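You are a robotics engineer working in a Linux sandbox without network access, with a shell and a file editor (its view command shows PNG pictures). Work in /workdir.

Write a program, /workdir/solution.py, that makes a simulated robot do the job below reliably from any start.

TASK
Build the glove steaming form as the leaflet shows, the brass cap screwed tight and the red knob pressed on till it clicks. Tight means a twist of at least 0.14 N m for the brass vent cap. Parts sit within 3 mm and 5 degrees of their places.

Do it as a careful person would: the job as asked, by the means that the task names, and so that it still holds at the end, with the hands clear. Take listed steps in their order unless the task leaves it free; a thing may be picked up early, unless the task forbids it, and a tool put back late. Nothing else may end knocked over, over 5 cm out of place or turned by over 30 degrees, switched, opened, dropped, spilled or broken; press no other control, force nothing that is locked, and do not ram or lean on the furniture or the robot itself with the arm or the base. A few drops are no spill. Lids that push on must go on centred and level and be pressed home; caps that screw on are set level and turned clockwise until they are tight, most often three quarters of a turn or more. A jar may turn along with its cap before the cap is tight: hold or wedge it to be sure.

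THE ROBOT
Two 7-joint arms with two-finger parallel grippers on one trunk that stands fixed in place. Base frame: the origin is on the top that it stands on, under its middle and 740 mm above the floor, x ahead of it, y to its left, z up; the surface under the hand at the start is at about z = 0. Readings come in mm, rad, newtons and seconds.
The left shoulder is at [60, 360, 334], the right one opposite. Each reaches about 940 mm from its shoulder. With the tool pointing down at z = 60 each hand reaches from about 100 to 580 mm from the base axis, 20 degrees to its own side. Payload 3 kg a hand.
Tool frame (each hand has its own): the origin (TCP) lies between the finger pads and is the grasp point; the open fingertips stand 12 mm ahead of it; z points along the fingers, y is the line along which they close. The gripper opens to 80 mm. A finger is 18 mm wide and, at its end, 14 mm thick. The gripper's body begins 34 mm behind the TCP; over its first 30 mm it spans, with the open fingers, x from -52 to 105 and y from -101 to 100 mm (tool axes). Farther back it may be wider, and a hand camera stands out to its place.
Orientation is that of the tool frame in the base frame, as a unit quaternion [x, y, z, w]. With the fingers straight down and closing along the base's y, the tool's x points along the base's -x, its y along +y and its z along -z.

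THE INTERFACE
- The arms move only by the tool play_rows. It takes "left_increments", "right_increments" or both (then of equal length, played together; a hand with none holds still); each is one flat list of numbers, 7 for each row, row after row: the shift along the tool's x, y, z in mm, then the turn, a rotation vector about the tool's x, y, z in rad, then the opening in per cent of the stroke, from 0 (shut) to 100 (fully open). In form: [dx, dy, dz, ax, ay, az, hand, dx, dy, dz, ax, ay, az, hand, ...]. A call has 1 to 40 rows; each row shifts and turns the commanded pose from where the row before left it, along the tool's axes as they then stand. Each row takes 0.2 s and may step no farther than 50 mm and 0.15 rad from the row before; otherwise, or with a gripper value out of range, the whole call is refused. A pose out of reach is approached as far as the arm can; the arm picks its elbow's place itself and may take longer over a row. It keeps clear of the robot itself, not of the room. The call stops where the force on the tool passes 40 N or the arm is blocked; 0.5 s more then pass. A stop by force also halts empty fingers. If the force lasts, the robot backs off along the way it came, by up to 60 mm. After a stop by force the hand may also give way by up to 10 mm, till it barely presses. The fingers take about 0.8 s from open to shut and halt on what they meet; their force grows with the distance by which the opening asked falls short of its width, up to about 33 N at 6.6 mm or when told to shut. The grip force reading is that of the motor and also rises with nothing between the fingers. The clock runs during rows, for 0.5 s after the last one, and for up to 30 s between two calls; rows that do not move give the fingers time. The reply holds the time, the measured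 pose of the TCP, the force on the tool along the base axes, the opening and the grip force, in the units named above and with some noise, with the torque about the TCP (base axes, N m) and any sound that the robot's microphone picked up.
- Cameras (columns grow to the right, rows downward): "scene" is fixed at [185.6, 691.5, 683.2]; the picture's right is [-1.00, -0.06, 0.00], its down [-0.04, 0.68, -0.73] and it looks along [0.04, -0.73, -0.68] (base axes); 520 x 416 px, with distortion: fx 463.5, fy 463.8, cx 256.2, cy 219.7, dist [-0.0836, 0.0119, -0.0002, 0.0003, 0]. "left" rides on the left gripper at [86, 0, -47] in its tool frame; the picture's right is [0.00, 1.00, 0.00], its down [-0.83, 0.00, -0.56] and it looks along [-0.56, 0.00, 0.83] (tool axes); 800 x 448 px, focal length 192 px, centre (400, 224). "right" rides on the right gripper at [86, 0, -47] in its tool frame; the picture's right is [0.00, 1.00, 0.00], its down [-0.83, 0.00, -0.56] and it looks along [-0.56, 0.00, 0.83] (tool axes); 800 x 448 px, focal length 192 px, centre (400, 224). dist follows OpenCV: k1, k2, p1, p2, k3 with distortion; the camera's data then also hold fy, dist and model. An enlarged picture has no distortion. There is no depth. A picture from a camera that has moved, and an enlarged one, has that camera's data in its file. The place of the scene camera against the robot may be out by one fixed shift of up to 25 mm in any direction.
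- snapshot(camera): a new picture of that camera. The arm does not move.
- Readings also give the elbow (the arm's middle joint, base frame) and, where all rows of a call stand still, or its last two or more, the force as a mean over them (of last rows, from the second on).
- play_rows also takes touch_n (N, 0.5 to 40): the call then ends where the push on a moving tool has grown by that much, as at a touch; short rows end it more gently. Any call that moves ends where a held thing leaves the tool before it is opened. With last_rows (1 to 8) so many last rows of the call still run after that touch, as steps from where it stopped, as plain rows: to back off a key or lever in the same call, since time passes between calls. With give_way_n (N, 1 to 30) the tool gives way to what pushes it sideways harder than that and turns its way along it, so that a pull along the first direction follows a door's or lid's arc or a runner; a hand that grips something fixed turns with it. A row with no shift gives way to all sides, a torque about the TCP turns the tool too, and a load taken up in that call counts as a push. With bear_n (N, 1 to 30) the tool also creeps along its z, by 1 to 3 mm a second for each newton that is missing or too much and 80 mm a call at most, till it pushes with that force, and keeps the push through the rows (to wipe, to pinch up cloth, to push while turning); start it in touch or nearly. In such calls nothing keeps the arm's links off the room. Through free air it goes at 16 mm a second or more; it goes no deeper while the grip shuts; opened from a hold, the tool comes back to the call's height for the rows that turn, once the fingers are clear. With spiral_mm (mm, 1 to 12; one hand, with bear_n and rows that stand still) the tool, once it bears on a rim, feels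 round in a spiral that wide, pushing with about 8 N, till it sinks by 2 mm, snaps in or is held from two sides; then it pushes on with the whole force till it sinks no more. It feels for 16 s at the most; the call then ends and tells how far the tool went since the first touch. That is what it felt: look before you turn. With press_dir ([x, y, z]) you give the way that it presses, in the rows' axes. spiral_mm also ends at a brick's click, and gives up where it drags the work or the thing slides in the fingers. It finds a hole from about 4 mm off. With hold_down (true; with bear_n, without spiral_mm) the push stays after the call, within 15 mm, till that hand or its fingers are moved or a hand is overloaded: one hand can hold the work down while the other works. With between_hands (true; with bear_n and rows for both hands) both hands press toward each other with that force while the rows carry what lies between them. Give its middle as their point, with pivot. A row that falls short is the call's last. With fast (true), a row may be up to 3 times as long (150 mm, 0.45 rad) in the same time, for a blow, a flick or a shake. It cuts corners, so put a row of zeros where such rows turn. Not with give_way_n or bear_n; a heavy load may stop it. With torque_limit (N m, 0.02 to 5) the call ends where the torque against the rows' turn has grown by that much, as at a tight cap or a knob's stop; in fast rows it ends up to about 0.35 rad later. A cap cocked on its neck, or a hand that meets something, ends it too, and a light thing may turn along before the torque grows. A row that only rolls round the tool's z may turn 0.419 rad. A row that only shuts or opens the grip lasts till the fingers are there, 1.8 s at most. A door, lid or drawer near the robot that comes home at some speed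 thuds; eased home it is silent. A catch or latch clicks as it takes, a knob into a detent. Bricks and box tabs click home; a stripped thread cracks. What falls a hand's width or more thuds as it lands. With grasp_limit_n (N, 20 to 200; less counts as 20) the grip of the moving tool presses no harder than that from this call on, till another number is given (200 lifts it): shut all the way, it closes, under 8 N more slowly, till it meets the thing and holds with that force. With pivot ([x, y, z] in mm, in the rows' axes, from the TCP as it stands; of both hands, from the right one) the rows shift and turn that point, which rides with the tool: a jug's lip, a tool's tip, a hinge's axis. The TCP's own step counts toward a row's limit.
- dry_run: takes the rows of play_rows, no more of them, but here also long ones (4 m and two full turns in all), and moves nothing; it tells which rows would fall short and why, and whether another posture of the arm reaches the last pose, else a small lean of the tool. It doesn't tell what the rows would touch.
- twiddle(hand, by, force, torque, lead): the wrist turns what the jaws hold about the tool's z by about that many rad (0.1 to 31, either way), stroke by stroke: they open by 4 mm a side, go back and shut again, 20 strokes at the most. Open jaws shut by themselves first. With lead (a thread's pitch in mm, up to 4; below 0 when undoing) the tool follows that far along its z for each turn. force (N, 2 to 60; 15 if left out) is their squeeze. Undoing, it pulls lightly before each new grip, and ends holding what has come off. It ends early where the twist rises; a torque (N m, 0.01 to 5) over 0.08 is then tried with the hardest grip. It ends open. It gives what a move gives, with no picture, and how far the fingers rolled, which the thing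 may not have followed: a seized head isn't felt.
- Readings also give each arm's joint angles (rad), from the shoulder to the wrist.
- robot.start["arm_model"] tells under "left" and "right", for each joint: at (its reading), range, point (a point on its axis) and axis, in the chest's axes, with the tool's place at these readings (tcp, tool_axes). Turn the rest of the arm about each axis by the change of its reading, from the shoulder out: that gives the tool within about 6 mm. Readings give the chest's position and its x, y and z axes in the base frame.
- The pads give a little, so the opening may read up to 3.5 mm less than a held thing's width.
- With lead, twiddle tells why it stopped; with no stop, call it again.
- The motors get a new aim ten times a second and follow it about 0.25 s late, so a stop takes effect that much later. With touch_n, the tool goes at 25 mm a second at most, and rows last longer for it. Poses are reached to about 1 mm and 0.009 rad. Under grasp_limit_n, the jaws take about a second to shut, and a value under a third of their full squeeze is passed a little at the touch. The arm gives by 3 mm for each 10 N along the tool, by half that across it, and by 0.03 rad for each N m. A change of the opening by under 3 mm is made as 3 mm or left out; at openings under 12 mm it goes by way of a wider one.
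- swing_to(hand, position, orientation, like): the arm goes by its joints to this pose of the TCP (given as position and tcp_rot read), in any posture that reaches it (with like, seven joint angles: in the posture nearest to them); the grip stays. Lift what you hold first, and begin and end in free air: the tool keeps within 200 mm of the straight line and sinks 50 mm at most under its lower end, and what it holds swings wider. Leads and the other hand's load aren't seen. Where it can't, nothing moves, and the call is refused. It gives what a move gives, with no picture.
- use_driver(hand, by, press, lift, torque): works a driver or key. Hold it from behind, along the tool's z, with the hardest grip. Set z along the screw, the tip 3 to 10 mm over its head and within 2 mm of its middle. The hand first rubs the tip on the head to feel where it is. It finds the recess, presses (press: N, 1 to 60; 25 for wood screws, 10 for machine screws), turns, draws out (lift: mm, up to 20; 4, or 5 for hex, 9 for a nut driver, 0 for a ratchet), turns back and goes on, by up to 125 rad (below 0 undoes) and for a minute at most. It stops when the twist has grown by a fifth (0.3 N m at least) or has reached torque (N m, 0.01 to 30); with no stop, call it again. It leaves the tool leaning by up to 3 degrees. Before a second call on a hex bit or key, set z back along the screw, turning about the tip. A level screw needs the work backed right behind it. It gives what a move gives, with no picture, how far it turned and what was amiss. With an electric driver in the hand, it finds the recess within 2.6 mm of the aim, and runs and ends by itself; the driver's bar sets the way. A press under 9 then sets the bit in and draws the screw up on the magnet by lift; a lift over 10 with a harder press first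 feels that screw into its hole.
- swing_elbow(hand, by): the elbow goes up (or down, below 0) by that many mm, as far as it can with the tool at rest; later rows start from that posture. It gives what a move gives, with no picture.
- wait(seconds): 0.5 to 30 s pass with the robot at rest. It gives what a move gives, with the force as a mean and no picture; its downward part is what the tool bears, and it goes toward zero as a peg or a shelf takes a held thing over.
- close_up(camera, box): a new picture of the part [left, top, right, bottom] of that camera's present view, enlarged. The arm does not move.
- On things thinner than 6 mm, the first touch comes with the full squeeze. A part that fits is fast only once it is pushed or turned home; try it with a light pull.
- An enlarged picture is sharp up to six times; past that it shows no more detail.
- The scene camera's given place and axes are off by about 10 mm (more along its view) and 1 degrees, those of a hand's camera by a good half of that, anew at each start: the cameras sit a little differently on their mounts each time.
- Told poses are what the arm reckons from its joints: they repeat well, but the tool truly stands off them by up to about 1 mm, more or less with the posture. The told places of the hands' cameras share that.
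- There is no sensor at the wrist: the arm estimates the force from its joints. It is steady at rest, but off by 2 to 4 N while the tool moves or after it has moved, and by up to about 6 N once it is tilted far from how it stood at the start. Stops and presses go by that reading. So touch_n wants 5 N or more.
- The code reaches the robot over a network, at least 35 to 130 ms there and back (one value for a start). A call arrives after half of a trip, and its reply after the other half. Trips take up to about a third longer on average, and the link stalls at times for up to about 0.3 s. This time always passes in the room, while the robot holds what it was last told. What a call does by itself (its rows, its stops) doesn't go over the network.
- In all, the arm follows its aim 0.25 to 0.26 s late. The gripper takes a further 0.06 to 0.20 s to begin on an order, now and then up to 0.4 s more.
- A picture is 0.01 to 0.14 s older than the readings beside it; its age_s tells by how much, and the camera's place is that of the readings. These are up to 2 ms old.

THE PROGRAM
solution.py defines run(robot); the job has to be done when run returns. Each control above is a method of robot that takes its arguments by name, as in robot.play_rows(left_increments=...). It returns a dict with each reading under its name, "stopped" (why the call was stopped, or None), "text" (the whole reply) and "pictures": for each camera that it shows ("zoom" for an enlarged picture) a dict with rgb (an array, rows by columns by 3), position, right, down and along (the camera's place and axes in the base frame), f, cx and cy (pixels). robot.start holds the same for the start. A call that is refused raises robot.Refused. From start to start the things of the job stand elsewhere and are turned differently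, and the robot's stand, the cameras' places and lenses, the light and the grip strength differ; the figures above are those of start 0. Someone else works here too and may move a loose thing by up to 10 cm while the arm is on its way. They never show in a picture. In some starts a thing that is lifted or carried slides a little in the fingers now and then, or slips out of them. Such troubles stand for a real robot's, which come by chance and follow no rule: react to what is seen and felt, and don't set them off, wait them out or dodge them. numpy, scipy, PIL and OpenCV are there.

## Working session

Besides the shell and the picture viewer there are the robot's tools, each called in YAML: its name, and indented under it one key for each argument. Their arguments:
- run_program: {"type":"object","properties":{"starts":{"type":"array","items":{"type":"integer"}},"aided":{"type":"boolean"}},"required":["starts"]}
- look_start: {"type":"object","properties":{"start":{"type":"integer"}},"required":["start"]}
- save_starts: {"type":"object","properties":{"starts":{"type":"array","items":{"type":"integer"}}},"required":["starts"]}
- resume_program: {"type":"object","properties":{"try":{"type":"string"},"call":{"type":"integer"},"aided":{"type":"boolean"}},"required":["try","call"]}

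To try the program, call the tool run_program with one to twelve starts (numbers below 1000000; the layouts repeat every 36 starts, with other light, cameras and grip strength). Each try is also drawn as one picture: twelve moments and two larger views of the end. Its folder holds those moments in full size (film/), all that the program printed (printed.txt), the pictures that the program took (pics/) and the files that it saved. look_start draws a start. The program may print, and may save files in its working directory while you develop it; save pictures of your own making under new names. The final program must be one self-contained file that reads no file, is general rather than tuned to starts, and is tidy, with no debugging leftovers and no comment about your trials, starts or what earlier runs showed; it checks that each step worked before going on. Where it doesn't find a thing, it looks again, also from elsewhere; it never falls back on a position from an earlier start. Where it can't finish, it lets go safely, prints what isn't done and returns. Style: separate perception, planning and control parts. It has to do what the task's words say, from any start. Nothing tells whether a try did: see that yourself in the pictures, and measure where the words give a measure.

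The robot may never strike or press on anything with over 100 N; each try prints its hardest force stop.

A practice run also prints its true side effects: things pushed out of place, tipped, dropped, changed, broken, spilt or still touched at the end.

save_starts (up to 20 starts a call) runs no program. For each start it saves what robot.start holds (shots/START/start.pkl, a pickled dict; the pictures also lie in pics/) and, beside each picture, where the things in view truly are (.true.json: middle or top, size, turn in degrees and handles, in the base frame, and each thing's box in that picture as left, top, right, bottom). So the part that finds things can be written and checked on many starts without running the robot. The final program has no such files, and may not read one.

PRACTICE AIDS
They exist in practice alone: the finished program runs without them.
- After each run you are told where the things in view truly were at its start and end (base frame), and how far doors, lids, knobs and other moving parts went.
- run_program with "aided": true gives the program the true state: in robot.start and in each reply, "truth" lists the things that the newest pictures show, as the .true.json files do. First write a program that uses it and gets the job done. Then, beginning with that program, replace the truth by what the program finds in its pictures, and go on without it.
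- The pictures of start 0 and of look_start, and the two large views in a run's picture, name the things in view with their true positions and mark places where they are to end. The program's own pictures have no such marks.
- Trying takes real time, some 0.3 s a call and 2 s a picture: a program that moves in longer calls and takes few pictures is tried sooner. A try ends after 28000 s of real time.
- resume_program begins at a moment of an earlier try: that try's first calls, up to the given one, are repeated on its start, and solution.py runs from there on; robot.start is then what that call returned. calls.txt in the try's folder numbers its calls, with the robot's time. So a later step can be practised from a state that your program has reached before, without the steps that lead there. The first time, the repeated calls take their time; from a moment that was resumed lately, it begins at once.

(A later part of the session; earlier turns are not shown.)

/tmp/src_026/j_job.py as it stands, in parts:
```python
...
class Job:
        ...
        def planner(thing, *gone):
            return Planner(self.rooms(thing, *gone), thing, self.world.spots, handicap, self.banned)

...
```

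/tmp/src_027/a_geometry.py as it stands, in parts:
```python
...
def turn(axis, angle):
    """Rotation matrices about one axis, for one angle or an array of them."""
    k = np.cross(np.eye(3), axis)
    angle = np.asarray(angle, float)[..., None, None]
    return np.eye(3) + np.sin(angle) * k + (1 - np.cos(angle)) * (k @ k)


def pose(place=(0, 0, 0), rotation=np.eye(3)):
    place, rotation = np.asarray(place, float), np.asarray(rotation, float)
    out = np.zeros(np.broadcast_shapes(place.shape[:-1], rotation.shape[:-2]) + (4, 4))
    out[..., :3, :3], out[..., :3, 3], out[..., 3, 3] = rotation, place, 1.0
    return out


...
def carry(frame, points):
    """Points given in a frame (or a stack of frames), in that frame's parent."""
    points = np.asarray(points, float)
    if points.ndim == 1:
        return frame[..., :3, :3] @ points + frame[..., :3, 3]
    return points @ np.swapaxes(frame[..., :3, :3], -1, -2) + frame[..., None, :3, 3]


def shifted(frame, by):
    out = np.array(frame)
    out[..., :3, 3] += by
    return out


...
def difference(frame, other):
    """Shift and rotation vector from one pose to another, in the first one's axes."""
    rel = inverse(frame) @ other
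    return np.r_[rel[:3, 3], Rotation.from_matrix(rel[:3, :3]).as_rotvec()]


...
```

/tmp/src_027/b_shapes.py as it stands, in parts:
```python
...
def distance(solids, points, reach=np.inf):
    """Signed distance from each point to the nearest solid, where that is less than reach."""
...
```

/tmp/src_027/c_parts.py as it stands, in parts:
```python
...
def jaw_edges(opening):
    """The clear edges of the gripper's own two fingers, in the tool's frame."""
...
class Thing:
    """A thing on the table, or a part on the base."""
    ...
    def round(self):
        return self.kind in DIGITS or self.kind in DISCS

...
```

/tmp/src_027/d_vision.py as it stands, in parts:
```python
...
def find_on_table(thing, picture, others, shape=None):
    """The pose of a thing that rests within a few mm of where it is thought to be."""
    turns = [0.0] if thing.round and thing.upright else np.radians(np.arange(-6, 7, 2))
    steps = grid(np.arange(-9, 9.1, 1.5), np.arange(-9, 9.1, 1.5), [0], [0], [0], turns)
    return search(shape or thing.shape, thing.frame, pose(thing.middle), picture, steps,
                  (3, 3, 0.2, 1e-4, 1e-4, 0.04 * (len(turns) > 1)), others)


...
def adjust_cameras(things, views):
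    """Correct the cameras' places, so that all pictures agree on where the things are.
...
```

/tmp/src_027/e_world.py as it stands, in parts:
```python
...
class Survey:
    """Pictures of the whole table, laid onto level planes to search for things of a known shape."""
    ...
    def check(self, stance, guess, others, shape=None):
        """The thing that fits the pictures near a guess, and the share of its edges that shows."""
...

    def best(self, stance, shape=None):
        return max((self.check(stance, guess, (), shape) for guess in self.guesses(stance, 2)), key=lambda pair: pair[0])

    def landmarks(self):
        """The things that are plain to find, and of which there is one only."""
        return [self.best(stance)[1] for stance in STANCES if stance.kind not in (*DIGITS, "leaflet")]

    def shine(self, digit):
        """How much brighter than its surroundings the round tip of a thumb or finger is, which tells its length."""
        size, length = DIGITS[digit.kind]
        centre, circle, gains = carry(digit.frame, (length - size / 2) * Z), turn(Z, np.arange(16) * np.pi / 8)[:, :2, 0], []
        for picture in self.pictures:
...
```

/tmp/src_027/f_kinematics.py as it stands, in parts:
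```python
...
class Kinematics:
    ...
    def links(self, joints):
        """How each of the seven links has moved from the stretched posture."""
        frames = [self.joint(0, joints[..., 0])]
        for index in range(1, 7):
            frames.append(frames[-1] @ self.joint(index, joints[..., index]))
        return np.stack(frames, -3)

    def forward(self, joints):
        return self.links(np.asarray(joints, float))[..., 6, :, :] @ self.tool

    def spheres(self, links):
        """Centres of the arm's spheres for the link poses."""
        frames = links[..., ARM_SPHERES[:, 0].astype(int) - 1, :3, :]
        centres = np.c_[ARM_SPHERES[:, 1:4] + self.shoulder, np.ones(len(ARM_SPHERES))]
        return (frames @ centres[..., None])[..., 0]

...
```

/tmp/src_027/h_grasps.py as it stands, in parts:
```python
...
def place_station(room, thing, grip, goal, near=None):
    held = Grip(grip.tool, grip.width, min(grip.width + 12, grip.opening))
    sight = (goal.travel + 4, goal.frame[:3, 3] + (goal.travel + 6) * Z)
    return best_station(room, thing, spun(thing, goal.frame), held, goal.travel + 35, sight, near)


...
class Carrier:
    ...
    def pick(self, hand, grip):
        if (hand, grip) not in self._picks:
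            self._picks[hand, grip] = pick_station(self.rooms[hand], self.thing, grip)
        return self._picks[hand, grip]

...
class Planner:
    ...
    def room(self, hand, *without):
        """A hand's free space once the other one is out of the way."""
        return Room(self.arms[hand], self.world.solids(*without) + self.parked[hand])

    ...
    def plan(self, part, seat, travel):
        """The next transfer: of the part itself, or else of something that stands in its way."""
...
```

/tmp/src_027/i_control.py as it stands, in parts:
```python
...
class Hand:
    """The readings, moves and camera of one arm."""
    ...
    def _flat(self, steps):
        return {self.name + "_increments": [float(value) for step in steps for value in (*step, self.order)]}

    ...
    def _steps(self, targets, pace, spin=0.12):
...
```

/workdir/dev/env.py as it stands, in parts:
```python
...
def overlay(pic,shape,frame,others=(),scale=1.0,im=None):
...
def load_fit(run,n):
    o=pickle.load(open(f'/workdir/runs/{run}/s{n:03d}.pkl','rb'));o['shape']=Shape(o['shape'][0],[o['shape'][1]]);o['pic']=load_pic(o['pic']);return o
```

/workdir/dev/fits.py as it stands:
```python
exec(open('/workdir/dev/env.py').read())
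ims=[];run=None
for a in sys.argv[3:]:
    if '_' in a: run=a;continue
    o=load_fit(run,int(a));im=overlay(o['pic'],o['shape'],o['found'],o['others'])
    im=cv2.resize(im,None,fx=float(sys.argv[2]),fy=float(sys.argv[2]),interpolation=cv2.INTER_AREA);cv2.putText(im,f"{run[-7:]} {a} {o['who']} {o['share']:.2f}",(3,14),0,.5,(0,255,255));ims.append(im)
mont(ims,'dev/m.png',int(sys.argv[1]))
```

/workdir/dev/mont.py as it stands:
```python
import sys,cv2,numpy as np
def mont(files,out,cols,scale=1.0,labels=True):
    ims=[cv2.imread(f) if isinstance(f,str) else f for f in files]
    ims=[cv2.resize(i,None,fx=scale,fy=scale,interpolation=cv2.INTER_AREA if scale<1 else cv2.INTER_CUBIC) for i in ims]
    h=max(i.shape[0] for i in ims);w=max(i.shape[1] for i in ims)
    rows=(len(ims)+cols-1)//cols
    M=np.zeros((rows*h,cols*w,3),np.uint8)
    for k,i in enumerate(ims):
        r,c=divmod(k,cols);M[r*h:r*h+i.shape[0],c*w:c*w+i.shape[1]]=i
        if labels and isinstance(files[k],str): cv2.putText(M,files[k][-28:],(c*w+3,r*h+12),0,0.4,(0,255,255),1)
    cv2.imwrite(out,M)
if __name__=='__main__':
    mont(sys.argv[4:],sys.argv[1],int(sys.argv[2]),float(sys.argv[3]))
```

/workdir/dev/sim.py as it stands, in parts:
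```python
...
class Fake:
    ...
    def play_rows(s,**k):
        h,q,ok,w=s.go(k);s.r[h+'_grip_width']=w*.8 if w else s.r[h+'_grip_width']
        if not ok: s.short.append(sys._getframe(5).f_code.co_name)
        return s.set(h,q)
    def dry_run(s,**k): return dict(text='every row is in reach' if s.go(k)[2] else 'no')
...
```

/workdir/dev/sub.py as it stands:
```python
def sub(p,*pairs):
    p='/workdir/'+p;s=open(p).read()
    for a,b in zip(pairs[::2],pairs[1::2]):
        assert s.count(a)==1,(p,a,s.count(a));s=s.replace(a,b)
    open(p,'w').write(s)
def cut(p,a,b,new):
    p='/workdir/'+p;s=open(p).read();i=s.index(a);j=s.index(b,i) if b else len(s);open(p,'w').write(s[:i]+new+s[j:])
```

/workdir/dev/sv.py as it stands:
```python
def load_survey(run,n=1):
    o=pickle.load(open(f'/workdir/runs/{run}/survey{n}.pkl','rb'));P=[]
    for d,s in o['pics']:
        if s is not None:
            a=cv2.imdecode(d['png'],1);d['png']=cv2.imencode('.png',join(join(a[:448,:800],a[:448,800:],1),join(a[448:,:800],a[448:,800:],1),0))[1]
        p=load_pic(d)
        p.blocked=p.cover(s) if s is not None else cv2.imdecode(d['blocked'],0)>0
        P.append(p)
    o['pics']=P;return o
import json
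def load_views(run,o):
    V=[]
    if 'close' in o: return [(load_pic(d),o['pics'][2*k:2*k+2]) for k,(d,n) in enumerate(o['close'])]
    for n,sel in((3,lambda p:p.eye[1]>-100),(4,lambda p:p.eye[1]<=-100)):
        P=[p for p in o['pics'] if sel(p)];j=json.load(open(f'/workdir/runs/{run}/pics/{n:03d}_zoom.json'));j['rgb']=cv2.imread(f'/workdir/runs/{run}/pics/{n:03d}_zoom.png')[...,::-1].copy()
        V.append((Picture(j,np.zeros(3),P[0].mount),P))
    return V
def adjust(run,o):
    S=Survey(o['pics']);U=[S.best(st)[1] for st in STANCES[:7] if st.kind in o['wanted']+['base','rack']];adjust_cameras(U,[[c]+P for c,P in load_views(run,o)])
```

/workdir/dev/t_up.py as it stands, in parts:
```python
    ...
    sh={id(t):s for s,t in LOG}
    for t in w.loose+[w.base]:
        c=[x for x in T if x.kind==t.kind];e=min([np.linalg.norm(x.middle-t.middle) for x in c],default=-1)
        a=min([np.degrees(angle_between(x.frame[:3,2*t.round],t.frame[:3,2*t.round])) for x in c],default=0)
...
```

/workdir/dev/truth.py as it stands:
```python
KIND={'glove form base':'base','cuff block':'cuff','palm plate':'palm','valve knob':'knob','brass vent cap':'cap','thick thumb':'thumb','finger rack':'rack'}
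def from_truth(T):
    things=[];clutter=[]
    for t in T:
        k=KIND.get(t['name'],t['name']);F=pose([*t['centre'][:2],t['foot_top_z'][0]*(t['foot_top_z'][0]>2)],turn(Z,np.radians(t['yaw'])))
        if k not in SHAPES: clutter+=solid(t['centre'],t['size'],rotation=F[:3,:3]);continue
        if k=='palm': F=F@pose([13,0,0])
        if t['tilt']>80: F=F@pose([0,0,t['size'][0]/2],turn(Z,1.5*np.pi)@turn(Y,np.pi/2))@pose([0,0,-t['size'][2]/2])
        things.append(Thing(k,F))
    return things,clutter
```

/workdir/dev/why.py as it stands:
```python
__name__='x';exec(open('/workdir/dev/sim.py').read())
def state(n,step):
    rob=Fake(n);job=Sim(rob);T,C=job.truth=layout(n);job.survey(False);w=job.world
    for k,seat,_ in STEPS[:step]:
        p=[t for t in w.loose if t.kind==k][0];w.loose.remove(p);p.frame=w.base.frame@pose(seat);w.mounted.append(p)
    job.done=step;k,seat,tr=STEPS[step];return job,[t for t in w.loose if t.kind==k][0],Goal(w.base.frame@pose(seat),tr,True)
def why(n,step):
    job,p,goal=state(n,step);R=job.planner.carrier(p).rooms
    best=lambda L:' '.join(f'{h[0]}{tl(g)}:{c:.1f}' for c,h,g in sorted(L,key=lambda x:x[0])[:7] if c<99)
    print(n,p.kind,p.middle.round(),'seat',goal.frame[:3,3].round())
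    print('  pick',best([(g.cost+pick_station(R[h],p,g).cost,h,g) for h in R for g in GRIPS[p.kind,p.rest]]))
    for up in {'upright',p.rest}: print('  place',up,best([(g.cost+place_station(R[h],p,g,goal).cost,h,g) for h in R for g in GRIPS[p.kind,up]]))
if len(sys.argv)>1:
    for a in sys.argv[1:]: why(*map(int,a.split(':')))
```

View /workdir/dev/m.png

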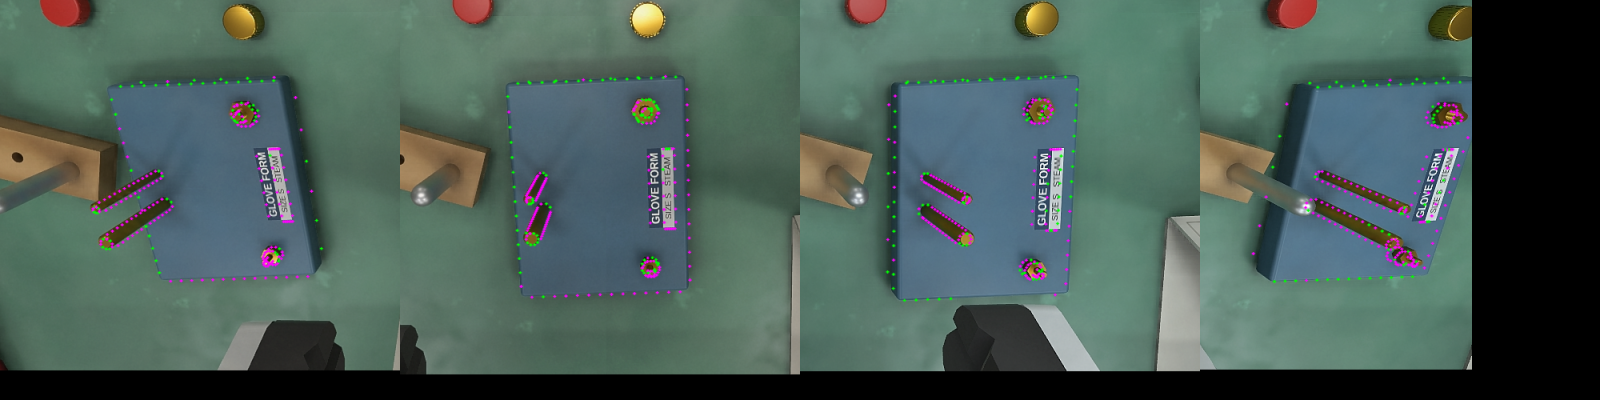

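```bash
cd /workdir && export OMP_NUM_THREADS=1 OPENBLAS_NUM_THREADS=1 && head -3 runs/027_start31/log.txt; cat > /tmp/a.py <<'EOF'
exec(open('/workdir/dev/env.py').read());exec(open('/workdir/dev/sv.py').read());exec(open('/workdir/dev/truth.py').read())
o=load_survey('027_start31',1);T,C=from_truth(o['truth']);V=[[c]+P for c,P in load_views('027_start31',o)]
for it in range(2):
  L=Survey(o['pics']).landmarks()
  for t in L:
    tr=[x for x in T if x.kind==t.kind][0];print(t.kind,(t.middle-tr.middle)[:2].round(1),end=' | ')
    for p in o['pics']:
        f=find_on_table(t,p,());print(f'{f.share:.2f}',(f.frame-t.frame)[:2,3].round(1),end=' ')
    print()
  b=[p.frame for p in o['pics']];adjust_cameras(L,V);print([difference(x,p.frame)*[1,1,1,57,57,57] for x,p in zip(b,o['pics'])][::2])
ims=[overlay(v[0],jaw_edges(80.),v[0].tool) for v in V];mont(ims,'dev/m.png',2)
EOF
python /tmp/a.py
```

```text
t=4..4 cpu 0.6 calibrate True [-5.29 -1.42 -1.6  -0.61 -0.13  0.26]
t=4..4 cpu 0.5 calibrate True [-1.64  4.64  3.2   0.49  0.4   0.14]
  SURVEY missing ['base'] []
base [-5.3 -3.4] | 0.88 [3.8 2. ] 0.96 [4.4 2.2] 0.93 [4.7 5.5] 0.84 [4.8 7.9] 
rack [-2.3 -2. ] | 0.94 [-0.4 -0.1] 0.91 [0.1 0.3] 0.93 [1.4 2.9] 0.84 [0.8 3.4] 
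cuff [-1.3 -0.9] | 0.98 [-0.4  0.2] 0.97 [ 0.4 -0.2] 1.00 [-0.8  3.8] 0.00 [0. 0.] 
palm [-0.9 -0.1] | 0.79 [-0.4  0.2] 0.76 [ 0.9 -0.4] 0.78 [-0.5  2.6] 0.00 [0. 0.] 
cap [-2.1  0.8] | 0.90 [-0.6 -1.6] 0.84 [ 1.1 -0.4] 0.98 [0.2 0.9] 0.97 [-0.5  2.7] 
knob [-2.1 -1. ] | 0.88 [-1.  -0.1] 0.92 [ 0.2 -0.2] 0.90 [0.6 1.5] 0.85 [-0.1  2.5] 
[array([-0.53, -0.02,  0.04, -0.05,  0.18, -0.14]), array([ 0.56,  0.07, -0.12,  0.05, -0.24,  0.12])]
base [-4.5 -6.3] | 0.87 [4.1 6.2] 0.94 [3.9 6.3] 0.89 [3.9 6.3] 0.82 [4.  6.5] 
rack [-1.2 -0.5] | 0.95 [0.1 0. ] 0.91 [-0.1  0. ] 0.93 [ 0. -0.] 0.91 [-0. -0.] 
cuff [-1.2  0.1] | 0.98 [ 0.1 -0. ] 0.97 [0. 0.] 1.00 [-0.1 -0. ] 0.00 [0. 0.] 
palm [-0.4  0.4] | 0.76 [-0.2  0.1] 0.81 [-0.  -0.2] 0.81 [0.1 0.1] 0.00 [0. 0.] 
cap [-1.5  0.1] | 0.90 [-0.2  0. ] 0.84 [0.7 1.1] 0.96 [ 0.1 -0.1] 0.93 [-0.1  0. ] 
knob [-1.4 -0.5] | 0.85 [-0.1  0.7] 0.92 [0.2 0.1] 0.90 [ 0.  -0.1] 0.85 [-0.  -0.5] 
[array([ 0.03,  0.03,  0.02, -0.  , -0.  ,  0.01]), array([-0.03, -0.01, -0.03, -0.  ,  0.  ,  0.01])]
```

```bash
cd /workdir && python - <<'EOF'
exec(open('dev/sub.py').read())
sub('src/e_world.py','''        return max((self.check(stance, guess, (), shape) for guess in self.guesses(stance, 2)), key=lambda pair: pair[0])
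''','''        """The best fit of a stance anywhere; a poor one may have caught a shadow, so it is tried again from all around."""
        guesses = list(self.guesses(stance, 2))
        found = [self.check(stance, guess, (), shape) for guess in guesses]
        if max(share for share, _ in found) < 1.4 * CLEAR and stance.kind != "leaflet":
            found += [self.check(stance, guesses[0] @ pose(6 * turn(Z, way) @ X), (), shape) for way in np.arange(8) * np.pi / 4]
        return max(found, key=lambda pair: pair[0])
''')
sub('dev/t_up.py','for t in w.loose+[w.base]:\n        c=','for t in w.loose+[w.base]*bool(w.base):\n        c=')
EOF
export OMP_NUM_THREADS=1 OPENBLAS_NUM_THREADS=1; python dev/t_up.py 027_start31 027_start31:2; sed -n 5,22p runs/027_start18/log.txt | cut -c1-140; ls runs/027_start18; sed -n 44,62p runs/027_start18/calls.txt | cut -c1-100
```

```text
t=23..23 cpu 1.8 plan == cap  right tilt 0 cost 4.9 final True
    #1  -1.4 0.3 0.0 -0.0 0.0 -0.0 s0.84 n42
t=23..52 cpu 0.2 grasp True w=27.3
    #2 held 0.3 -0.3 -0.4 0.0 -0.3 0.0 s0.77 n23
    swing refused     swing refused     #3 held -0.2 -0.1 0.2 -0.1 0.1 -0.0 s0.90 n27
    #4 form -2.4 -0.3 -0.0 -0.0 -0.0 -0.1 s0.92 n79
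    #5 held 0.0 0.1 -0.1 -0.2 -0.1 -0.0 s0.90 n28
t=62..76 cpu 0.1 lower proud 26.3
Trying again: the cap did not go on.
    #6 held 0.2 -0.1 -0.1 -0.2 -0.1 -0.0 s0.87 n27
    swing refused     swing refused     #7 held -0.2 -0.0 0.2 0.0 0.2 -0.0 s0.90 n28
    #8 form 0.5 0.0 -0.1 -0.0 -0.0 0.0 s0.92 n81
    #9 held 0.1 0.1 -0.1 -0.2 -0.1 -0.0 s0.87 n26
t=96..111 cpu 0.1 lower proud 28.7
Trying again: the cap did not go on.
    #10 held 0.1 -0.0 0.0 -0.1 0.1 -0.0 s0.90 n28
    swing refused     swing refused     #11 held -0.1 -0.1 0.0 0.1 0.2 0.0 s0.90 n27
    #12 form -0.0 -0.2 -0.0 0.0 -0.0 -0.0 s0.89 n116
calls.txt
film
film.png
log.txt
pics
printed.txt
s001.pkl
s002.pkl
s003.pkl
s004.pkl
s005.pkl
s006.pkl
s007.pkl
s008.pkl
s009.pkl
s010.pkl
s011.pkl
s012.pkl
s013.pkl
s014.pkl
s015.pkl
s016.pkl
s017.pkl
s018.pkl
s019.pkl
s020.pkl
s021.pkl
s022.pkl
s023.pkl
s024.pkl
s025.pkl
s026.pkl
s027.pkl
s028.pkl
s029.pkl
s030.pkl
s031.pkl
s032.pkl
s033.pkl
s034.pkl
s035.pkl
s036.pkl
s037.pkl
s038.pkl
s039.pkl
s040.pkl
s041.pkl
s042.pkl
s043.pkl
s044.pkl
s045.pkl
s046.pkl
s047.pkl
s048.pkl
s049.pkl
s050.pkl
s051.pkl
s052.pkl
s053.pkl
s054.pkl
s055.pkl
s056.pkl
s057.pkl
s058.pkl
s059.pkl
s060.pkl
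s061.pkl
s062.pkl
s063.pkl
s064.pkl
s065.pkl
s066.pkl
s067.pkl
s068.pkl
s069.pkl
s070.pkl
s071.pkl
s072.pkl
s073.pkl
s074.pkl
s075.pkl
s076.pkl
s077.pkl
solution.py
survey1.pkl
survey2.pkl
world1.pkl
world2.pkl
44 58.6 s play_rows
45 60.5 s play_rows
46 62.0 s play_rows
47 62.0 s close_up
48 62.2 s close_up
49 63.2 s play_rows
50 64.0 s play_rows
51 64.8 s play_rows
52 64.9 s close_up
53 65.8 s play_rows
54 66.6 s play_rows
55 67.4 s play_rows
56 72.3 s play_rows
57 76.1 s play_rows
58 88.7 s play_rows
59 89.9 s play_rows
60 90.0 s close_up
61 91.7 s play_rows
62 93.2 s play_rowsTraceback (most recent call last):
  File "/workdir/dev/t_up.py", line 19, in <module>
    far=[f'{s:.2f}{t.kind[:3]}{int(t.upright)}@'+min(w.loose+[w.base],key=lambda u:distance(u.solids,t.middle[None])[0]).kind[:3] for s,t in LOG if s>.4 and t.kind not in('base','rack','leaflet') and all(np.linalg.norm(t.middle-u.middle)>1 for u in w.loose)]
                                                 ~~~^^^^^^^^^^^^^^^^^^^^^^^^^^^^^^^^^^^^^^^^^^^^^^^^^^^^^^^^^^^^^^^^^^^^
  File "/workdir/dev/t_up.py", line 19, in <lambda>
    far=[f'{s:.2f}{t.kind[:3]}{int(t.upright)}@'+min(w.loose+[w.base],key=lambda u:distance(u.solids,t.middle[None])[0]).kind[:3] for s,t in LOG if s>.4 and t.kind not in('base','rack','leaflet') and all(np.linalg.norm(t.middle-u.middle)>1 for u in w.loose)]
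                                                                                            ^^^^^^^^
AttributeError: 'NoneType' object has no attribute 'solids'
```

```bash
cd /workdir && python - <<'EOF'
exec(open('dev/sub.py').read())
cut('src/e_world.py','    def best(self, stance','    def landmarks','''    def best(self, stance, shape=None):
        """The best fit of a stance anywhere; where that is poor, each picture is searched on its own around the first guess."""
        guesses = list(self.guesses(stance, 2))
        found = [self.check(stance, guess, (), shape) for guess in guesses]
        if max(share for share, _ in found) < 1.4 * CLEAR and stance.kind != "leaflet":
            nearer = [find_on_table(Thing(stance.kind, guesses[0] @ doubt), picture, (), shape)
                      for doubt in stance.doubts for picture in self.pictures]
            found.append(self.check(stance, max(nearer, key=lambda each: each.count * each.share).frame, (), shape))
        return max(found, key=lambda pair: pair[0])

''')
EOF
export OMP_NUM_THREADS=1 OPENBLAS_NUM_THREADS=1; python dev/t_up.py 027_start31 027_start31:2; cat > /tmp/a.py <<'EOF'
exec(open('/workdir/dev/env.py').read())
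for n in (2,3,4,5,6,7,8,9,10,15,16,17,18):
    o=load_fit('027_start18',n);print(n,o['who'],o['pic'].tool[:3,3],o['pic'].tool[:3,0],o['pic'].tool[:3,2])
EOF
python /tmp/a.py; sed -n 23,40p runs/027_start18/log.txt | cut -c1-100
```

```text
start31 rac 93 lea 86 thu 99 cuf 99 cap 94 med 90 med 89 kno 87 lon 81 sho 77 pal 74 bas 87   ['0.72cuf1@cuf', '0.49kno1@kno'] 12s
start31:2 rac 92 lea 83 cuf 96 thu 92 kno 87 med 85 cap 84 lon 81 med 80 sho 73 pal 71 bas 88   ['0.73cuf1@cuf', '0.69cap1@cap'] 12s
2 see_held [ 419.2 -424.1   74.1] [ 0.97 -0.25  0.01] [ 0.01 -0.   -1.  ]
3 see_held [ 241.7 -133.3   87.8] [0.78 0.62 0.01] [ 0.  0. -1.]
4 see_form [ 241.7 -133.3   87.8] [0.78 0.62 0.  ] [ 0.  0. -1.]
5 see_held [ 241.2 -133.5   70.3] [0.78 0.63 0.01] [ 0.01  0.   -1.  ]
6 see_held [ 241.6 -133.6   93.7] [0.78 0.63 0.01] [ 0.01  0.   -1.  ]
7 see_held [ 240.2 -133.3   87.3] [0.78 0.63 0.02] [ 0.01  0.03 -1.  ]
8 see_form [ 240.2 -133.3   87.3] [0.78 0.63 0.02] [ 0.01  0.03 -1.  ]
9 see_held [ 240.4 -133.6   72.6] [0.78 0.63 0.01] [ 0.01  0.02 -1.  ]
10 see_held [ 240.2 -133.9   97.8] [0.78 0.63 0.01] [ 0.01  0.02 -1.  ]
15 see_held [ 242.2 -134.2   87.9] [0.91 0.41 0.02] [ 0.02  0.02 -1.  ]
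16 see_form [ 242.2 -134.2   87.9] [0.91 0.41 0.02] [ 0.02  0.02 -1.  ]
17 see_held [ 240.2 -134.    57.9] [0.91 0.41 0.01] [ 0.01  0.02 -1.  ]
18 see_form [ 240.4 -134.3   88. ] [0.91 0.41 0.02] [ 0.02  0.02 -1.  ]
    #13 held -0.1 0.0 0.0 0.1 0.1 0.0 s0.90 n27
t=131..146 cpu 0.1 lower proud 28.3
Trying again: the cap did not go on.
t=160..180 cpu 7.7 survey 
    #14 held 0.3 0.1 -0.1 -0.1 -0.7 -0.0 s0.80 n24
    swing refused     swing refused     #15 held -0.3 -0.1 0.1 0.0 0.6 0.0 s0.93 n28
    #16 form -1.9 -0.4 0.0 0.0 0.0 -0.0 s0.91 n119
    #17 held -0.0 -0.1 0.0 0.1 0.1 0.0 s0.83 n24
t=200..209 cpu 0.1 lower proud 4.7
tw0.01     #18 form 0.2 0.1 0.2 -0.0 0.0 -0.1 s0.95 n82
    #19 seated 0.2 0.0 4.0 0.1 0.2 0.0 s0.71 n34
t=211..212 cpu 0.1 see_seated cap 4.0
    #20 form 0.9 -0.5 0.2 -0.0 0.0 -0.3 s1.00 n46
tw-0.02     t=418 l [ 240. -134.   46.] F=[-3.1, -0.5, 0.5] w=42.5 heard='' the twist at the wrist r
tw0.13     t=439 l [ 241. -135.   46.] F=[-0.8, 1.1, 1.8] w=43.3 heard='' the twist at the wrist ros
tw0.20 t=212..447 cpu 0.8 screw 
    #21 form 0.3 0.4 0.1 -0.0 0.0 0.1 s1.00 n49
    #22 seated 0.1 0.0 -0.4 0.2 0.2 -0.0 s0.75 n38
```

```bash
cd /workdir && cat src/f_kinematics.py && cp solution.py dev/stub.py && cat > solution.py <<'EOF'
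exec(open('/workdir/dev/env.py').read())
def run(robot):
    h=Hand(robot,'right');print(h.joints,h.tool[:3,3],robot.start['right_elbow'],robot.start['left_joint angles'])
    r=robot.dry_run(**h._flat(h._steps([shifted(h.tool,-30*Z)],5.)));print(r['text'][:400])
    r=robot.play_rows(**h._flat(h._steps([shifted(h.tool,-12*Z)],5.)));print(r['text'][:900])
EOF
```

```text
# =============================================================================
# Planning: kinematics
# =============================================================================

# Spheres (link, x, y, z, radius) that cover an arm stretched straight up, from its shoulder.
ARM_SPHERES = np.array(
    [(1, 0, y, 0, 60) for y in (-75, -25, 25, 75)]
    + [(2, 0, -30, 70, 60), (2, 0, 30, 70, 60), (2, 0, 0, 125, 62), (2, 0, 0, 175, 60)]
    + [(3, 0, 0, 220, 60), (3, 30, 0, 265, 64)] + [(3, 82, y, 316, 58) for y in (-55, 0, 55)]
    + [(4, 25, 0, 370, 66), (4, 0, 0, 420, 60)]
    + [(5, 0, 0, 475, 60)] + [(5, 0, y, z, r) for s in (-1, 1) for y, z, r in
                              ((s * 35, 525, 50), (s * 70, 580, 42), (s * 82, 635, 42), (s * 72, 700, 56))]
    + [(6, 0, 0, 700, 58), (6, -45, 0, 690, 56), (6, -88, 0, 662, 48), (6, -88, 0, 700, 48),
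       (6, -88, 0, 738, 48), (7, -88, 0, 775, 48)], float)


class Kinematics:
    """Forward and inverse kinematics of one arm, built from the robot's own arm model."""

    def __init__(self, start, hand):
        model = start["arm_model"][hand]
        chest = pose(start["chest position"], np.transpose(start["chest axes"]))
        self.limits = np.array(model["range"])
        self.points, self.axes = carry(chest, model["point"]), unit(model["axis"]) @ chest[:3, :3].T
        self.tool = chest @ pose(model["tcp"], Rotation.from_matrix(np.transpose(model["tool_axes"])).as_matrix())
        links = self.links(-np.array(model["at"]))
        self.points = np.array([carry(f, p) for f, p in zip(links, self.points)])
        self.axes = np.array([f[:3, :3] @ a for f, a in zip(links, self.axes)])
        self.tool = links[6] @ self.tool
        self.shoulder, self.wrist = self.points[1], self.points[5]
        self.side = np.sign(self.shoulder[1])

    def joint(self, index, angle):
        rotation = turn(self.axes[index], angle)
        return pose(self.points[index] - rotation @ self.points[index], rotation)

    def links(self, joints):
        """How each of the seven links has moved from the stretched posture."""
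        frames = [self.joint(0, joints[..., 0])]
        for index in range(1, 7):
            frames.append(frames[-1] @ self.joint(index, joints[..., index]))
        return np.stack(frames, -3)

    def forward(self, joints):
        return self.links(np.asarray(joints, float))[..., 6, :, :] @ self.tool

    def spheres(self, links):
        """Centres of the arm's spheres for the link poses."""
        frames = links[..., ARM_SPHERES[:, 0].astype(int) - 1, :3, :]
        centres = np.c_[ARM_SPHERES[:, 1:4] + self.shoulder, np.ones(len(ARM_SPHERES))]
        return (frames @ centres[..., None])[..., 0]

    def slack(self, joints):
        """Distance of the nearest joint from its end."""
        return np.minimum(joints - self.limits[:, 0], self.limits[:, 1] - joints).min(-1)

    def postures(self, targets, count=44):
        """All postures for each tool pose, over a range of the last joint; NaN where there is none."""
        last = np.linspace(*self.limits[6], count + 2)[1:-1]
        moved = (targets @ inverse(self.tool))[:, None] @ self.joint(6, -last)
        reach = np.linalg.norm(carry(moved, self.wrist) - self.shoulder, axis=-1)
        upper, fore = self.shoulder - self.points[3], self.wrist - self.points[3]
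        a, b = np.linalg.norm(upper), np.linalg.norm(fore)
        with np.errstate(invalid="ignore"):
            elbow = self._angle(3, fore, upper) % (2 * np.pi) - np.arccos((a * a + b * b - reach ** 2) / (2 * a * b))
            before = carry(self.joint(3, -elbow), self.shoulder) - self.wrist
            after = carry(inverse(moved), self.shoulder) - self.wrist
            found = []
            for sign in (1, -1):
                roll, bend = self._two_turns(4, 5, after, before, sign)
                outer = turn(self.axes[3], elbow) @ turn(self.axes[4], roll) @ turn(self.axes[5], bend)
                inner = moved[..., :3, :3] @ np.swapaxes(outer, -1, -2)
                for lean in (1, -1):
                    first, second = self._two_turns(0, 1, self.axes[2], inner @ self.axes[2], lean)
                    rest = np.swapaxes(turn(self.axes[0], first) @ turn(self.axes[1], second), -1, -2) @ inner
                    third = self._angle(2, self.axes[1], rest @ self.axes[1])
                    found.append(np.stack([first, second, third, elbow, roll, bend, last + 0 * elbow], -1))
        return np.concatenate(found, 1)

    def _angle(self, index, start, end):
        """The turn of a joint that takes one direction to another."""
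        axis = self.axes[index]
        return np.arctan2(np.cross(start, end) @ axis, np.sum(start * end, -1) - (start @ axis) * (end @ axis))

    def _two_turns(self, outer, inner, start, end, sign):
        """The turns of two joints with square, crossing axes that take one vector to another."""
        u, v = end @ self.axes[outer], start @ self.axes[inner] + 0 * end[..., 0]
        w = sign * np.sqrt(np.sum(end * end, -1) - u * u - v * v)
        middle = np.stack([u, v, w], -1) @ [self.axes[outer], self.axes[inner], np.cross(self.axes[outer], self.axes[inner])]
        return self._angle(outer, middle, end), self._angle(inner, start + 0 * end, middle)

    def follow(self, joints, targets, rounds=6):
        """The postures that reach the tool poses with the least joint motion; NaN where they do not."""
        joints = np.array(joints, float)
        for _ in range(rounds):
            links = self.links(joints)
            tool = links[:, 6] @ self.tool
            error = np.c_[(targets[:, :3, 3] - tool[:, :3, 3]) / 300,
                          0.5 * np.cross(tool[:, :3, :3], targets[:, :3, :3], axis=1).sum(2)]
            axes = np.einsum("njab,jb->nja", links[..., :3, :3], self.axes)
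            points = np.einsum("njab,jb->nja", links[..., :3, :3], self.points) + links[..., :3, 3]
            jacobian = np.concatenate([np.cross(axes, tool[:, None, :3, 3] - points) / 300, axes], 2)
            square = np.swapaxes(jacobian, 1, 2) @ jacobian + 2e-4 * np.eye(6)
            joints += np.clip(jacobian @ np.linalg.solve(square, error[..., None]), -0.4, 0.4)[..., 0]
        joints[~(np.linalg.norm(error, axis=1) < 3e-3)] = np.nan
        return joints
```

resume_program:
  try: "027_start18"
  call: 51

```text
start 18: the program ran to its end; ended at 66 s after 2 calls; force stops 0; side effects: none; picture: runs/028_start18/film.png
truly, at the start (base frame, mm): glove form base middle [231.0, -55.0, 49.0], turned -52.0 degrees; cuff block middle [391.0, 128.0, 23.0], turned -136.0 degrees; palm plate middle [300.0, 192.0, 41.0], turned 117.0 degrees; medium finger middle [350.0, -410.0, 46.0], turned -90.0 degrees; long finger middle [350.0, -230.0, 53.0], turned -90.0 degrees; medium finger middle [350.0, -320.0, 46.0], turned -90.0 degrees; short finger middle [470.0, -177.0, 31.0], turned 170.0 degrees; thick thumb middle [274.0, -225.0, 11.0], turned -176.0 degrees; valve knob middle [398.0, -132.0, 9.0], turned -108.0 degrees; brass vent cap middle [419.0, -424.0, 8.0], turned 98.0 degrees; leaflet middle [580.0, 252.0, 133.0], turned -92.0 degrees; banded glove pair middle [590.0, -379.0, 30.0], turned -86.0 degrees; banded glove pair middle [591.0, -381.0, 10.0], turned -84.0 degrees; banded glove pair middle [582.0, -536.0, 30.0], turned -91.0 degrees; banded glove pair middle [577.0, -529.0, 10.0], turned -97.0 degrees; finger rack middle [350.0, -320.0, 11.0], turned -90.0 degrees
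truly, at the end (base frame, mm): glove form base middle [231.0, -55.0, 49.0], turned -52.0 degrees; cuff block middle [391.0, 128.0, 23.0], turned -136.0 degrees; palm plate middle [300.0, 192.0, 41.0], turned 117.0 degrees; medium finger middle [350.0, -410.0, 46.0], turned -90.0 degrees; long finger middle [350.0, -230.0, 53.0], turned -90.0 degrees; medium finger middle [350.0, -320.0, 46.0], turned -90.0 degrees; short finger middle [470.0, -177.0, 31.0], turned 170.0 degrees; thick thumb middle [274.0, -225.0, 11.0], turned -176.0 degrees; valve knob middle [398.0, -132.0, 9.0], turned -108.0 degrees; brass vent cap middle [241.0, -133.0, 43.0], turned 150.0 degrees; finger rack middle [350.0, -320.0, 11.0], turned -90.0 degrees; banded glove pair middle [590.0, -379.0, 30.0], turned -86.0 degrees; banded glove pair middle [591.0, -381.0, 10.0], turned -84.0 degrees
[-0.75  0.04  1.51  3.03 -0.43  0.11 -2.63] [ 241.6 -133.9   69.9] [130.0, -313.1, 648.9] [-1.175, -0.607, -0.005, 2.424, 0.0, 1.325, -0.08]
right hand would fall short: row 1, 2, 3, 4, 5, 6, 7 (row 1: the arm would meet the robot's body; short by 4.0 mm and 0.0 rad; another posture of the arm reaches the last pose)
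time: 65.8
left_position: [200.4, 700.1, 419.8]
left_tcp_rot: [-0.523, 0.853, -0.002, 0.001]
left_force: [-1.7, -0.5, 1.9]
left_torque: [0.01, -0.14, 0.04]
left_grip_width: 80.1
left_grip_force: 0.1
left_joint angles: [-1.175, -0.606, -0.005, 2.424, 0.0, 1.325, -0.08]
left_elbow: [15.9, 257.0, 641.1]
right_position: [241.7, -133.9, 70.0]
right_tcp_rot: [0.944, 0.329, 0.002, -0.001]
right_force: [-0.3, -0.7, -0.6]
right_torque: [0.18, -0.36, -0.08]
right_grip_width: 27.3
right_grip_force: 0.0
right_joint angles: [-0.752, 0.045, 1.513, 3.033, -0.428, 0.112, -2.627]
right_elbow: [130.0, -313.1, 648.9]
right hand out of reach, approached as far as the arm can: row 1 (row 1: the arm would meet the robot's body; short by 4.0 mm and 0.0 rad)
right joints allow a turn about the tool's z of: [4.712, 0.0]
chest position: [-0.2, -0.1, 334.0]
chest axes: [[1.0, 0.0, 0.0], [0.0, 1.0, 0.0], [0.0, 0.0,
```

```bash
cd /workdir && cp dev/stub.py solution.py && export OMP_NUM_THREADS=1 OPENBLAS_NUM_THREADS=1 && cat > /tmp/a.py <<'EOF'
import sys;sys.argv=['x']
exec(open('/workdir/dev/why.py').read())
job,p,goal=state(18,0);a=job.hands['right'].arm;print(a.limits.T)
def info(q):
    q=np.array(q);L=a.links(q);c=a.spheres(L);r=ARM_SPHERES[:,4];T=a.forward(q);B=carry(T,BODY_SPHERES[:,:3]);R=BODY_SPHERES[:,3]
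    d=np.linalg.norm(B[:,None]-c,axis=2)-R[:,None]-r
    out={int(l):round(d[:,ARM_SPHERES[:,0]==l].min()) for l in range(1,6)}
    e=np.linalg.norm(c[:,None]-c,axis=2)-r[:,None]-r;K=ARM_SPHERES[:,0]
    print(q,T[:3,3].round(),'hand-link',out,'5-1,5-2,6-1,6-2',[round(e[K==i][:,K==j].min()) for i,j in((5,1),(5,2),(6,1),(6,2))],'foot',[round((distance(ARM_FEET,c[K==i])-r[K==i]).min()) for i in(5,6,7)],'pole',round((distance(POLE,c[4:])-r[4:]).min()),round((distance(POLE,B)-R).min()),'keep',round((distance(ARM_KEEP_OUT,B)-R).min()))
info([-0.752,0.045,1.513,3.033,-0.428,0.112,-2.627])
pl=job.planner.plan(p,STEPS[0][1],STEPS[0][2]);print(pl.hand,pl.cost)
for h in('right',):
  st=place_station(job.planner.room(h,p),p,pl.grip,goal,pl.pick.joints);print(st.cost);info(st.joints)
for q in([-2.11,0.89,1.34,2.84,-1.02,1.72,0.46],[-2.32,1.7,1.31,2.83,-1.31,2.4,0.88],[-1.64,-1.13,1.73,2.89,1.16,1.83,-0.56],[-1.69,-1.18,1.71,2.91,1.1,1.75,-0.34],[-1.75,1.69,1.31,2.83,-1.39,2.27,0.78],[-1.59,1.21,1.34,2.82,-1.04,1.83,0.58]): info(q)
EOF
python /tmp/a.py; grep -c "swing refused" runs/02[67]*/log.txt | grep -v ":0" | tr '\n' ' '
```

```text
[[-2.86 -1.73 -2.86  0.1  -2.86 -0.58 -3.65]
 [ 2.86  1.73  2.86  3.04  2.86  3.12  2.08]]
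[-0.75  0.04  1.51  3.03 -0.43  0.11 -2.63] [ 241. -134.   70.] hand-link {1: 121, 2: 201, 3: 337, 4: 272, 5: 14} 5-1,5-2,6-1,6-2 [12, 43, 25, 99] foot [71, 86, 172] pole 174 99 keep 103
right 3.9840294755012193
0.8283472103364145
[-0.72  1.16  1.43  2.6  -1.06  1.5   0.8 ] [ 242. -132.   91.] hand-link {1: 144, 2: 206, 3: 317, 4: 255, 5: 34} 5-1,5-2,6-1,6-2 [88, 109, 160, 205] foot [152, 230, 239] pole 188 103 keep 124
[-2.11  0.89  1.34  2.84 -1.02  1.72  0.46] [ 150. -474.   89.] hand-link {1: 77, 2: 130, 3: 250, 4: 224, 5: 38} 5-1,5-2,6-1,6-2 [18, 54, 87, 146] foot [90, 137, 106] pole 307 362 keep 12
[-2.32  1.7   1.31  2.83 -1.31  2.4   0.88] [ 153. -469.   87.] hand-link {1: 68, 2: 95, 3: 190, 4: 140, 5: 30} 5-1,5-2,6-1,6-2 [10, 47, 91, 149] foot [79, 129, 99] pole 302 355 keep 13
[-1.64 -1.13  1.73  2.89  1.16  1.83 -0.56] [ 206. -352.   88.] hand-link {1: 70, 2: 121, 3: 239, 4: 214, 5: 38} 5-1,5-2,6-1,6-2 [-4, 36, 70, 134] foot [68, 134, 104] pole 131 337 keep 17
[-1.69 -1.18  1.71  2.91  1.1   1.75 -0.34] [ 193. -396.   92.] hand-link {1: 72, 2: 123, 3: 243, 4: 215, 5: 38} 5-1,5-2,6-1,6-2 [-7, 34, 63, 129] foot [64, 129, 107] pole 136 353 keep 21
[-1.75  1.69  1.31  2.83 -1.39  2.27  0.78] [ 218. -384.   71.] hand-link {1: 88, 2: 117, 3: 209, 4: 168, 5: 35} 5-1,5-2,6-1,6-2 [8, 45, 91, 149] foot [76, 142, 113] pole 335 277 keep 22
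[-1.59  1.21  1.34  2.82 -1.04  1.83  0.58] [ 196. -361.   88.] hand-link {1: 71, 2: 122, 3: 240, 4: 215, 5: 38} 5-1,5-2,6-1,6-2 [23, 58, 93, 151] foot [95, 145, 112] pole 324 254 keep 21
runs/026_start12/log.txt:2 runs/026_start13/log.txt:4 runs/026_start14/log.txt:1 runs/026_start16/log.txt:2 runs/026_start20/log.txt:2 runs/027_start0/log.txt:3 runs/027_start15/log.txt:12 runs/027_start16/log.txt:4 runs/027_start18/log.txt:4 runs/027_start21/log.txt:1 runs/027_start24/log.txt:1 runs/027_start30/log.txt:1 
```

```bash
cd /workdir && export OMP_NUM_THREADS=1 OPENBLAS_NUM_THREADS=1 && grep -v "^    #" runs/027_start15/log.txt | sed -n '38,200p' | sed 's/ cpu [0-9.]*//; s/hand would fall short//; s/the arm would meet the robot.s body;//' | cut -c1-150 | head -32; sed -n 12,22p runs/027_start0/log.txt | cut -c1-150; python dev/fits.py 3 0.6 027_start0 3 4 5 6 7 8
```

```text
    noreach [ 188.46 -382.09   17.16] [-0.56 -0.32  0.77] [-1.75  1.69  1.31  2.83 -1.39  2.27  0.78] right : row 1, 2 (row 1:  short by 16.0 mm and 0
t=382..432 grasp False w=79.5
t=432..432 plan == cap  right tilt 55* cost 10.7 final True
    swing refused     swing refused     #16  -0.0 -0.4 -0.0 -0.0 -0.0 0.0 s0.65 n26
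    noreach [ 188.56 -382.37   19.41] [-0.5  -0.29  0.82] [-1.59  1.21  1.34  2.82 -1.04  1.83  0.58] right : row 1, 2 (row 1:  short by 11.0 mm and 0
t=432..468 grasp False w=79.5
t=468..468 plan == cap  left tilt 50* cost 10.9 final True
    swing refused     swing refused     #17  -0.4 -0.0 -0.0 -0.0 -0.0 0.0 s0.75 n36
    noreach [ 188.04 -382.5    17.09] [-0.56 -0.32  0.77] [0.6  1.23 0.9  1.43 0.03 0.68 1.52] left : row 1 (row 1:  short by 15.0 mm and 0.035 rad; a
t=468..517 grasp False w=80.1
t=517..517 plan == cap  left tilt 50* cost 11.8 final True
    swing refused     swing refused     #18  -0.0 0.1 -0.0 -0.0 -0.0 0.0 s0.75 n36
    noreach [ 188.   -382.4    19.56] [-0.56 -0.32  0.77] [0.61 1.23 0.9  1.43 0.03 0.68 1.52] left : row 1 (row 1:  short by 13.0 mm and 0.035 rad; a
t=517..555 grasp False w=80.1
t=555..555 plan == cap  right tilt 50* cost 13.2 final False
    swing refused     swing refused     #19  0.4 0.1 -0.1 0.0 -0.0 0.0 s0.69 n33
    noreach [ 188.41 -382.3    19.5 ] [-0.56 -0.32  0.77] [-1.74  1.68  1.34  2.82 -1.39  2.25  0.77] right : row 1, 2 (row 1:  short by 20.0 mm and 0
t=555..603 grasp False w=79.5
t=603..603 plan == cap  right tilt 50* cost 13.6 final False
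    swing refused     swing refused     swing refused     swing refused     #20  0.4 0.1 -0.0 -0.0 -0.0 0.0 s0.72 n36
    noreach [ 193.05 -350.39   19.46] [-0.45  0.45  0.77] [-1.64 -1.07  1.78  2.85  1.15  1.79 -0.27] right : row 1, 2, 3, 4, 5 (row 1:  short by 12.0
t=603..650 grasp False w=79.5
t=650..650 plan == cap  left tilt 55* cost 14.7 final False
t=650..710 grasp True w=27.2
t=715..723 lower proud -4.1
tw0.00 t=712..725 set_aside 
t=725..725 plan == cap  left tilt 30 cost 2.8 final True
t=725..743 grasp True w=27.2
t=751..756 lower proud 4.1
tw-0.01     #30 form 0.0 0.5 -0.1 0.0 -0.0 0.0 s0.99 n86
t=758..759 see_seated cap 1.5
tw-0.01     t=921 l [ 337. -177.   47.] F=[0.0, 1.3, -0.8] w=42.3 heard='' the twist at the wrist rose to the torque asked for
t=94..94 cpu 30.7 plan == cap  right tilt 55* cost 12.2 final False
    #3  0.2 0.0 -0.0 -0.0 0.0 0.0 s0.62 n29
t=94..149 cpu 0.6 grasp True w=27.4
    #4 held -0.3 -0.3 0.8 0.0 0.0 0.0 s0.77 n17
    #5 held -4.3 -0.6 6.3 0.1 -15.6 0.1 s0.75 n30
    t=164 r [305. 108.  34.] F=[0.5, 2.6, 4.6] w=27.0 heard='' stopped in row 1 (right hand): the force on the tool passed its limit at 46 N (the read
Trying again: the right hand was stopped: stopped in row 1 (right hand): the force on the tool passed its limit at 46 N (the readings are from after t
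    #6 held -0.5 -0.2 0.2 0.0 0.3 0.1 s0.72 n29
    swing refused     swing refused     swing refused     swing refused     #7 held -1.1 0.4 0.5 -0.1 0.5 -0.0 s0.88 n35
    #8 form 0.5 0.1 0.0 -0.0 -0.0 0.0 s0.97 n59
    #9 held -0.3 -0.1 -0.0 0.0 0.6 0.0 s0.85 n34
```

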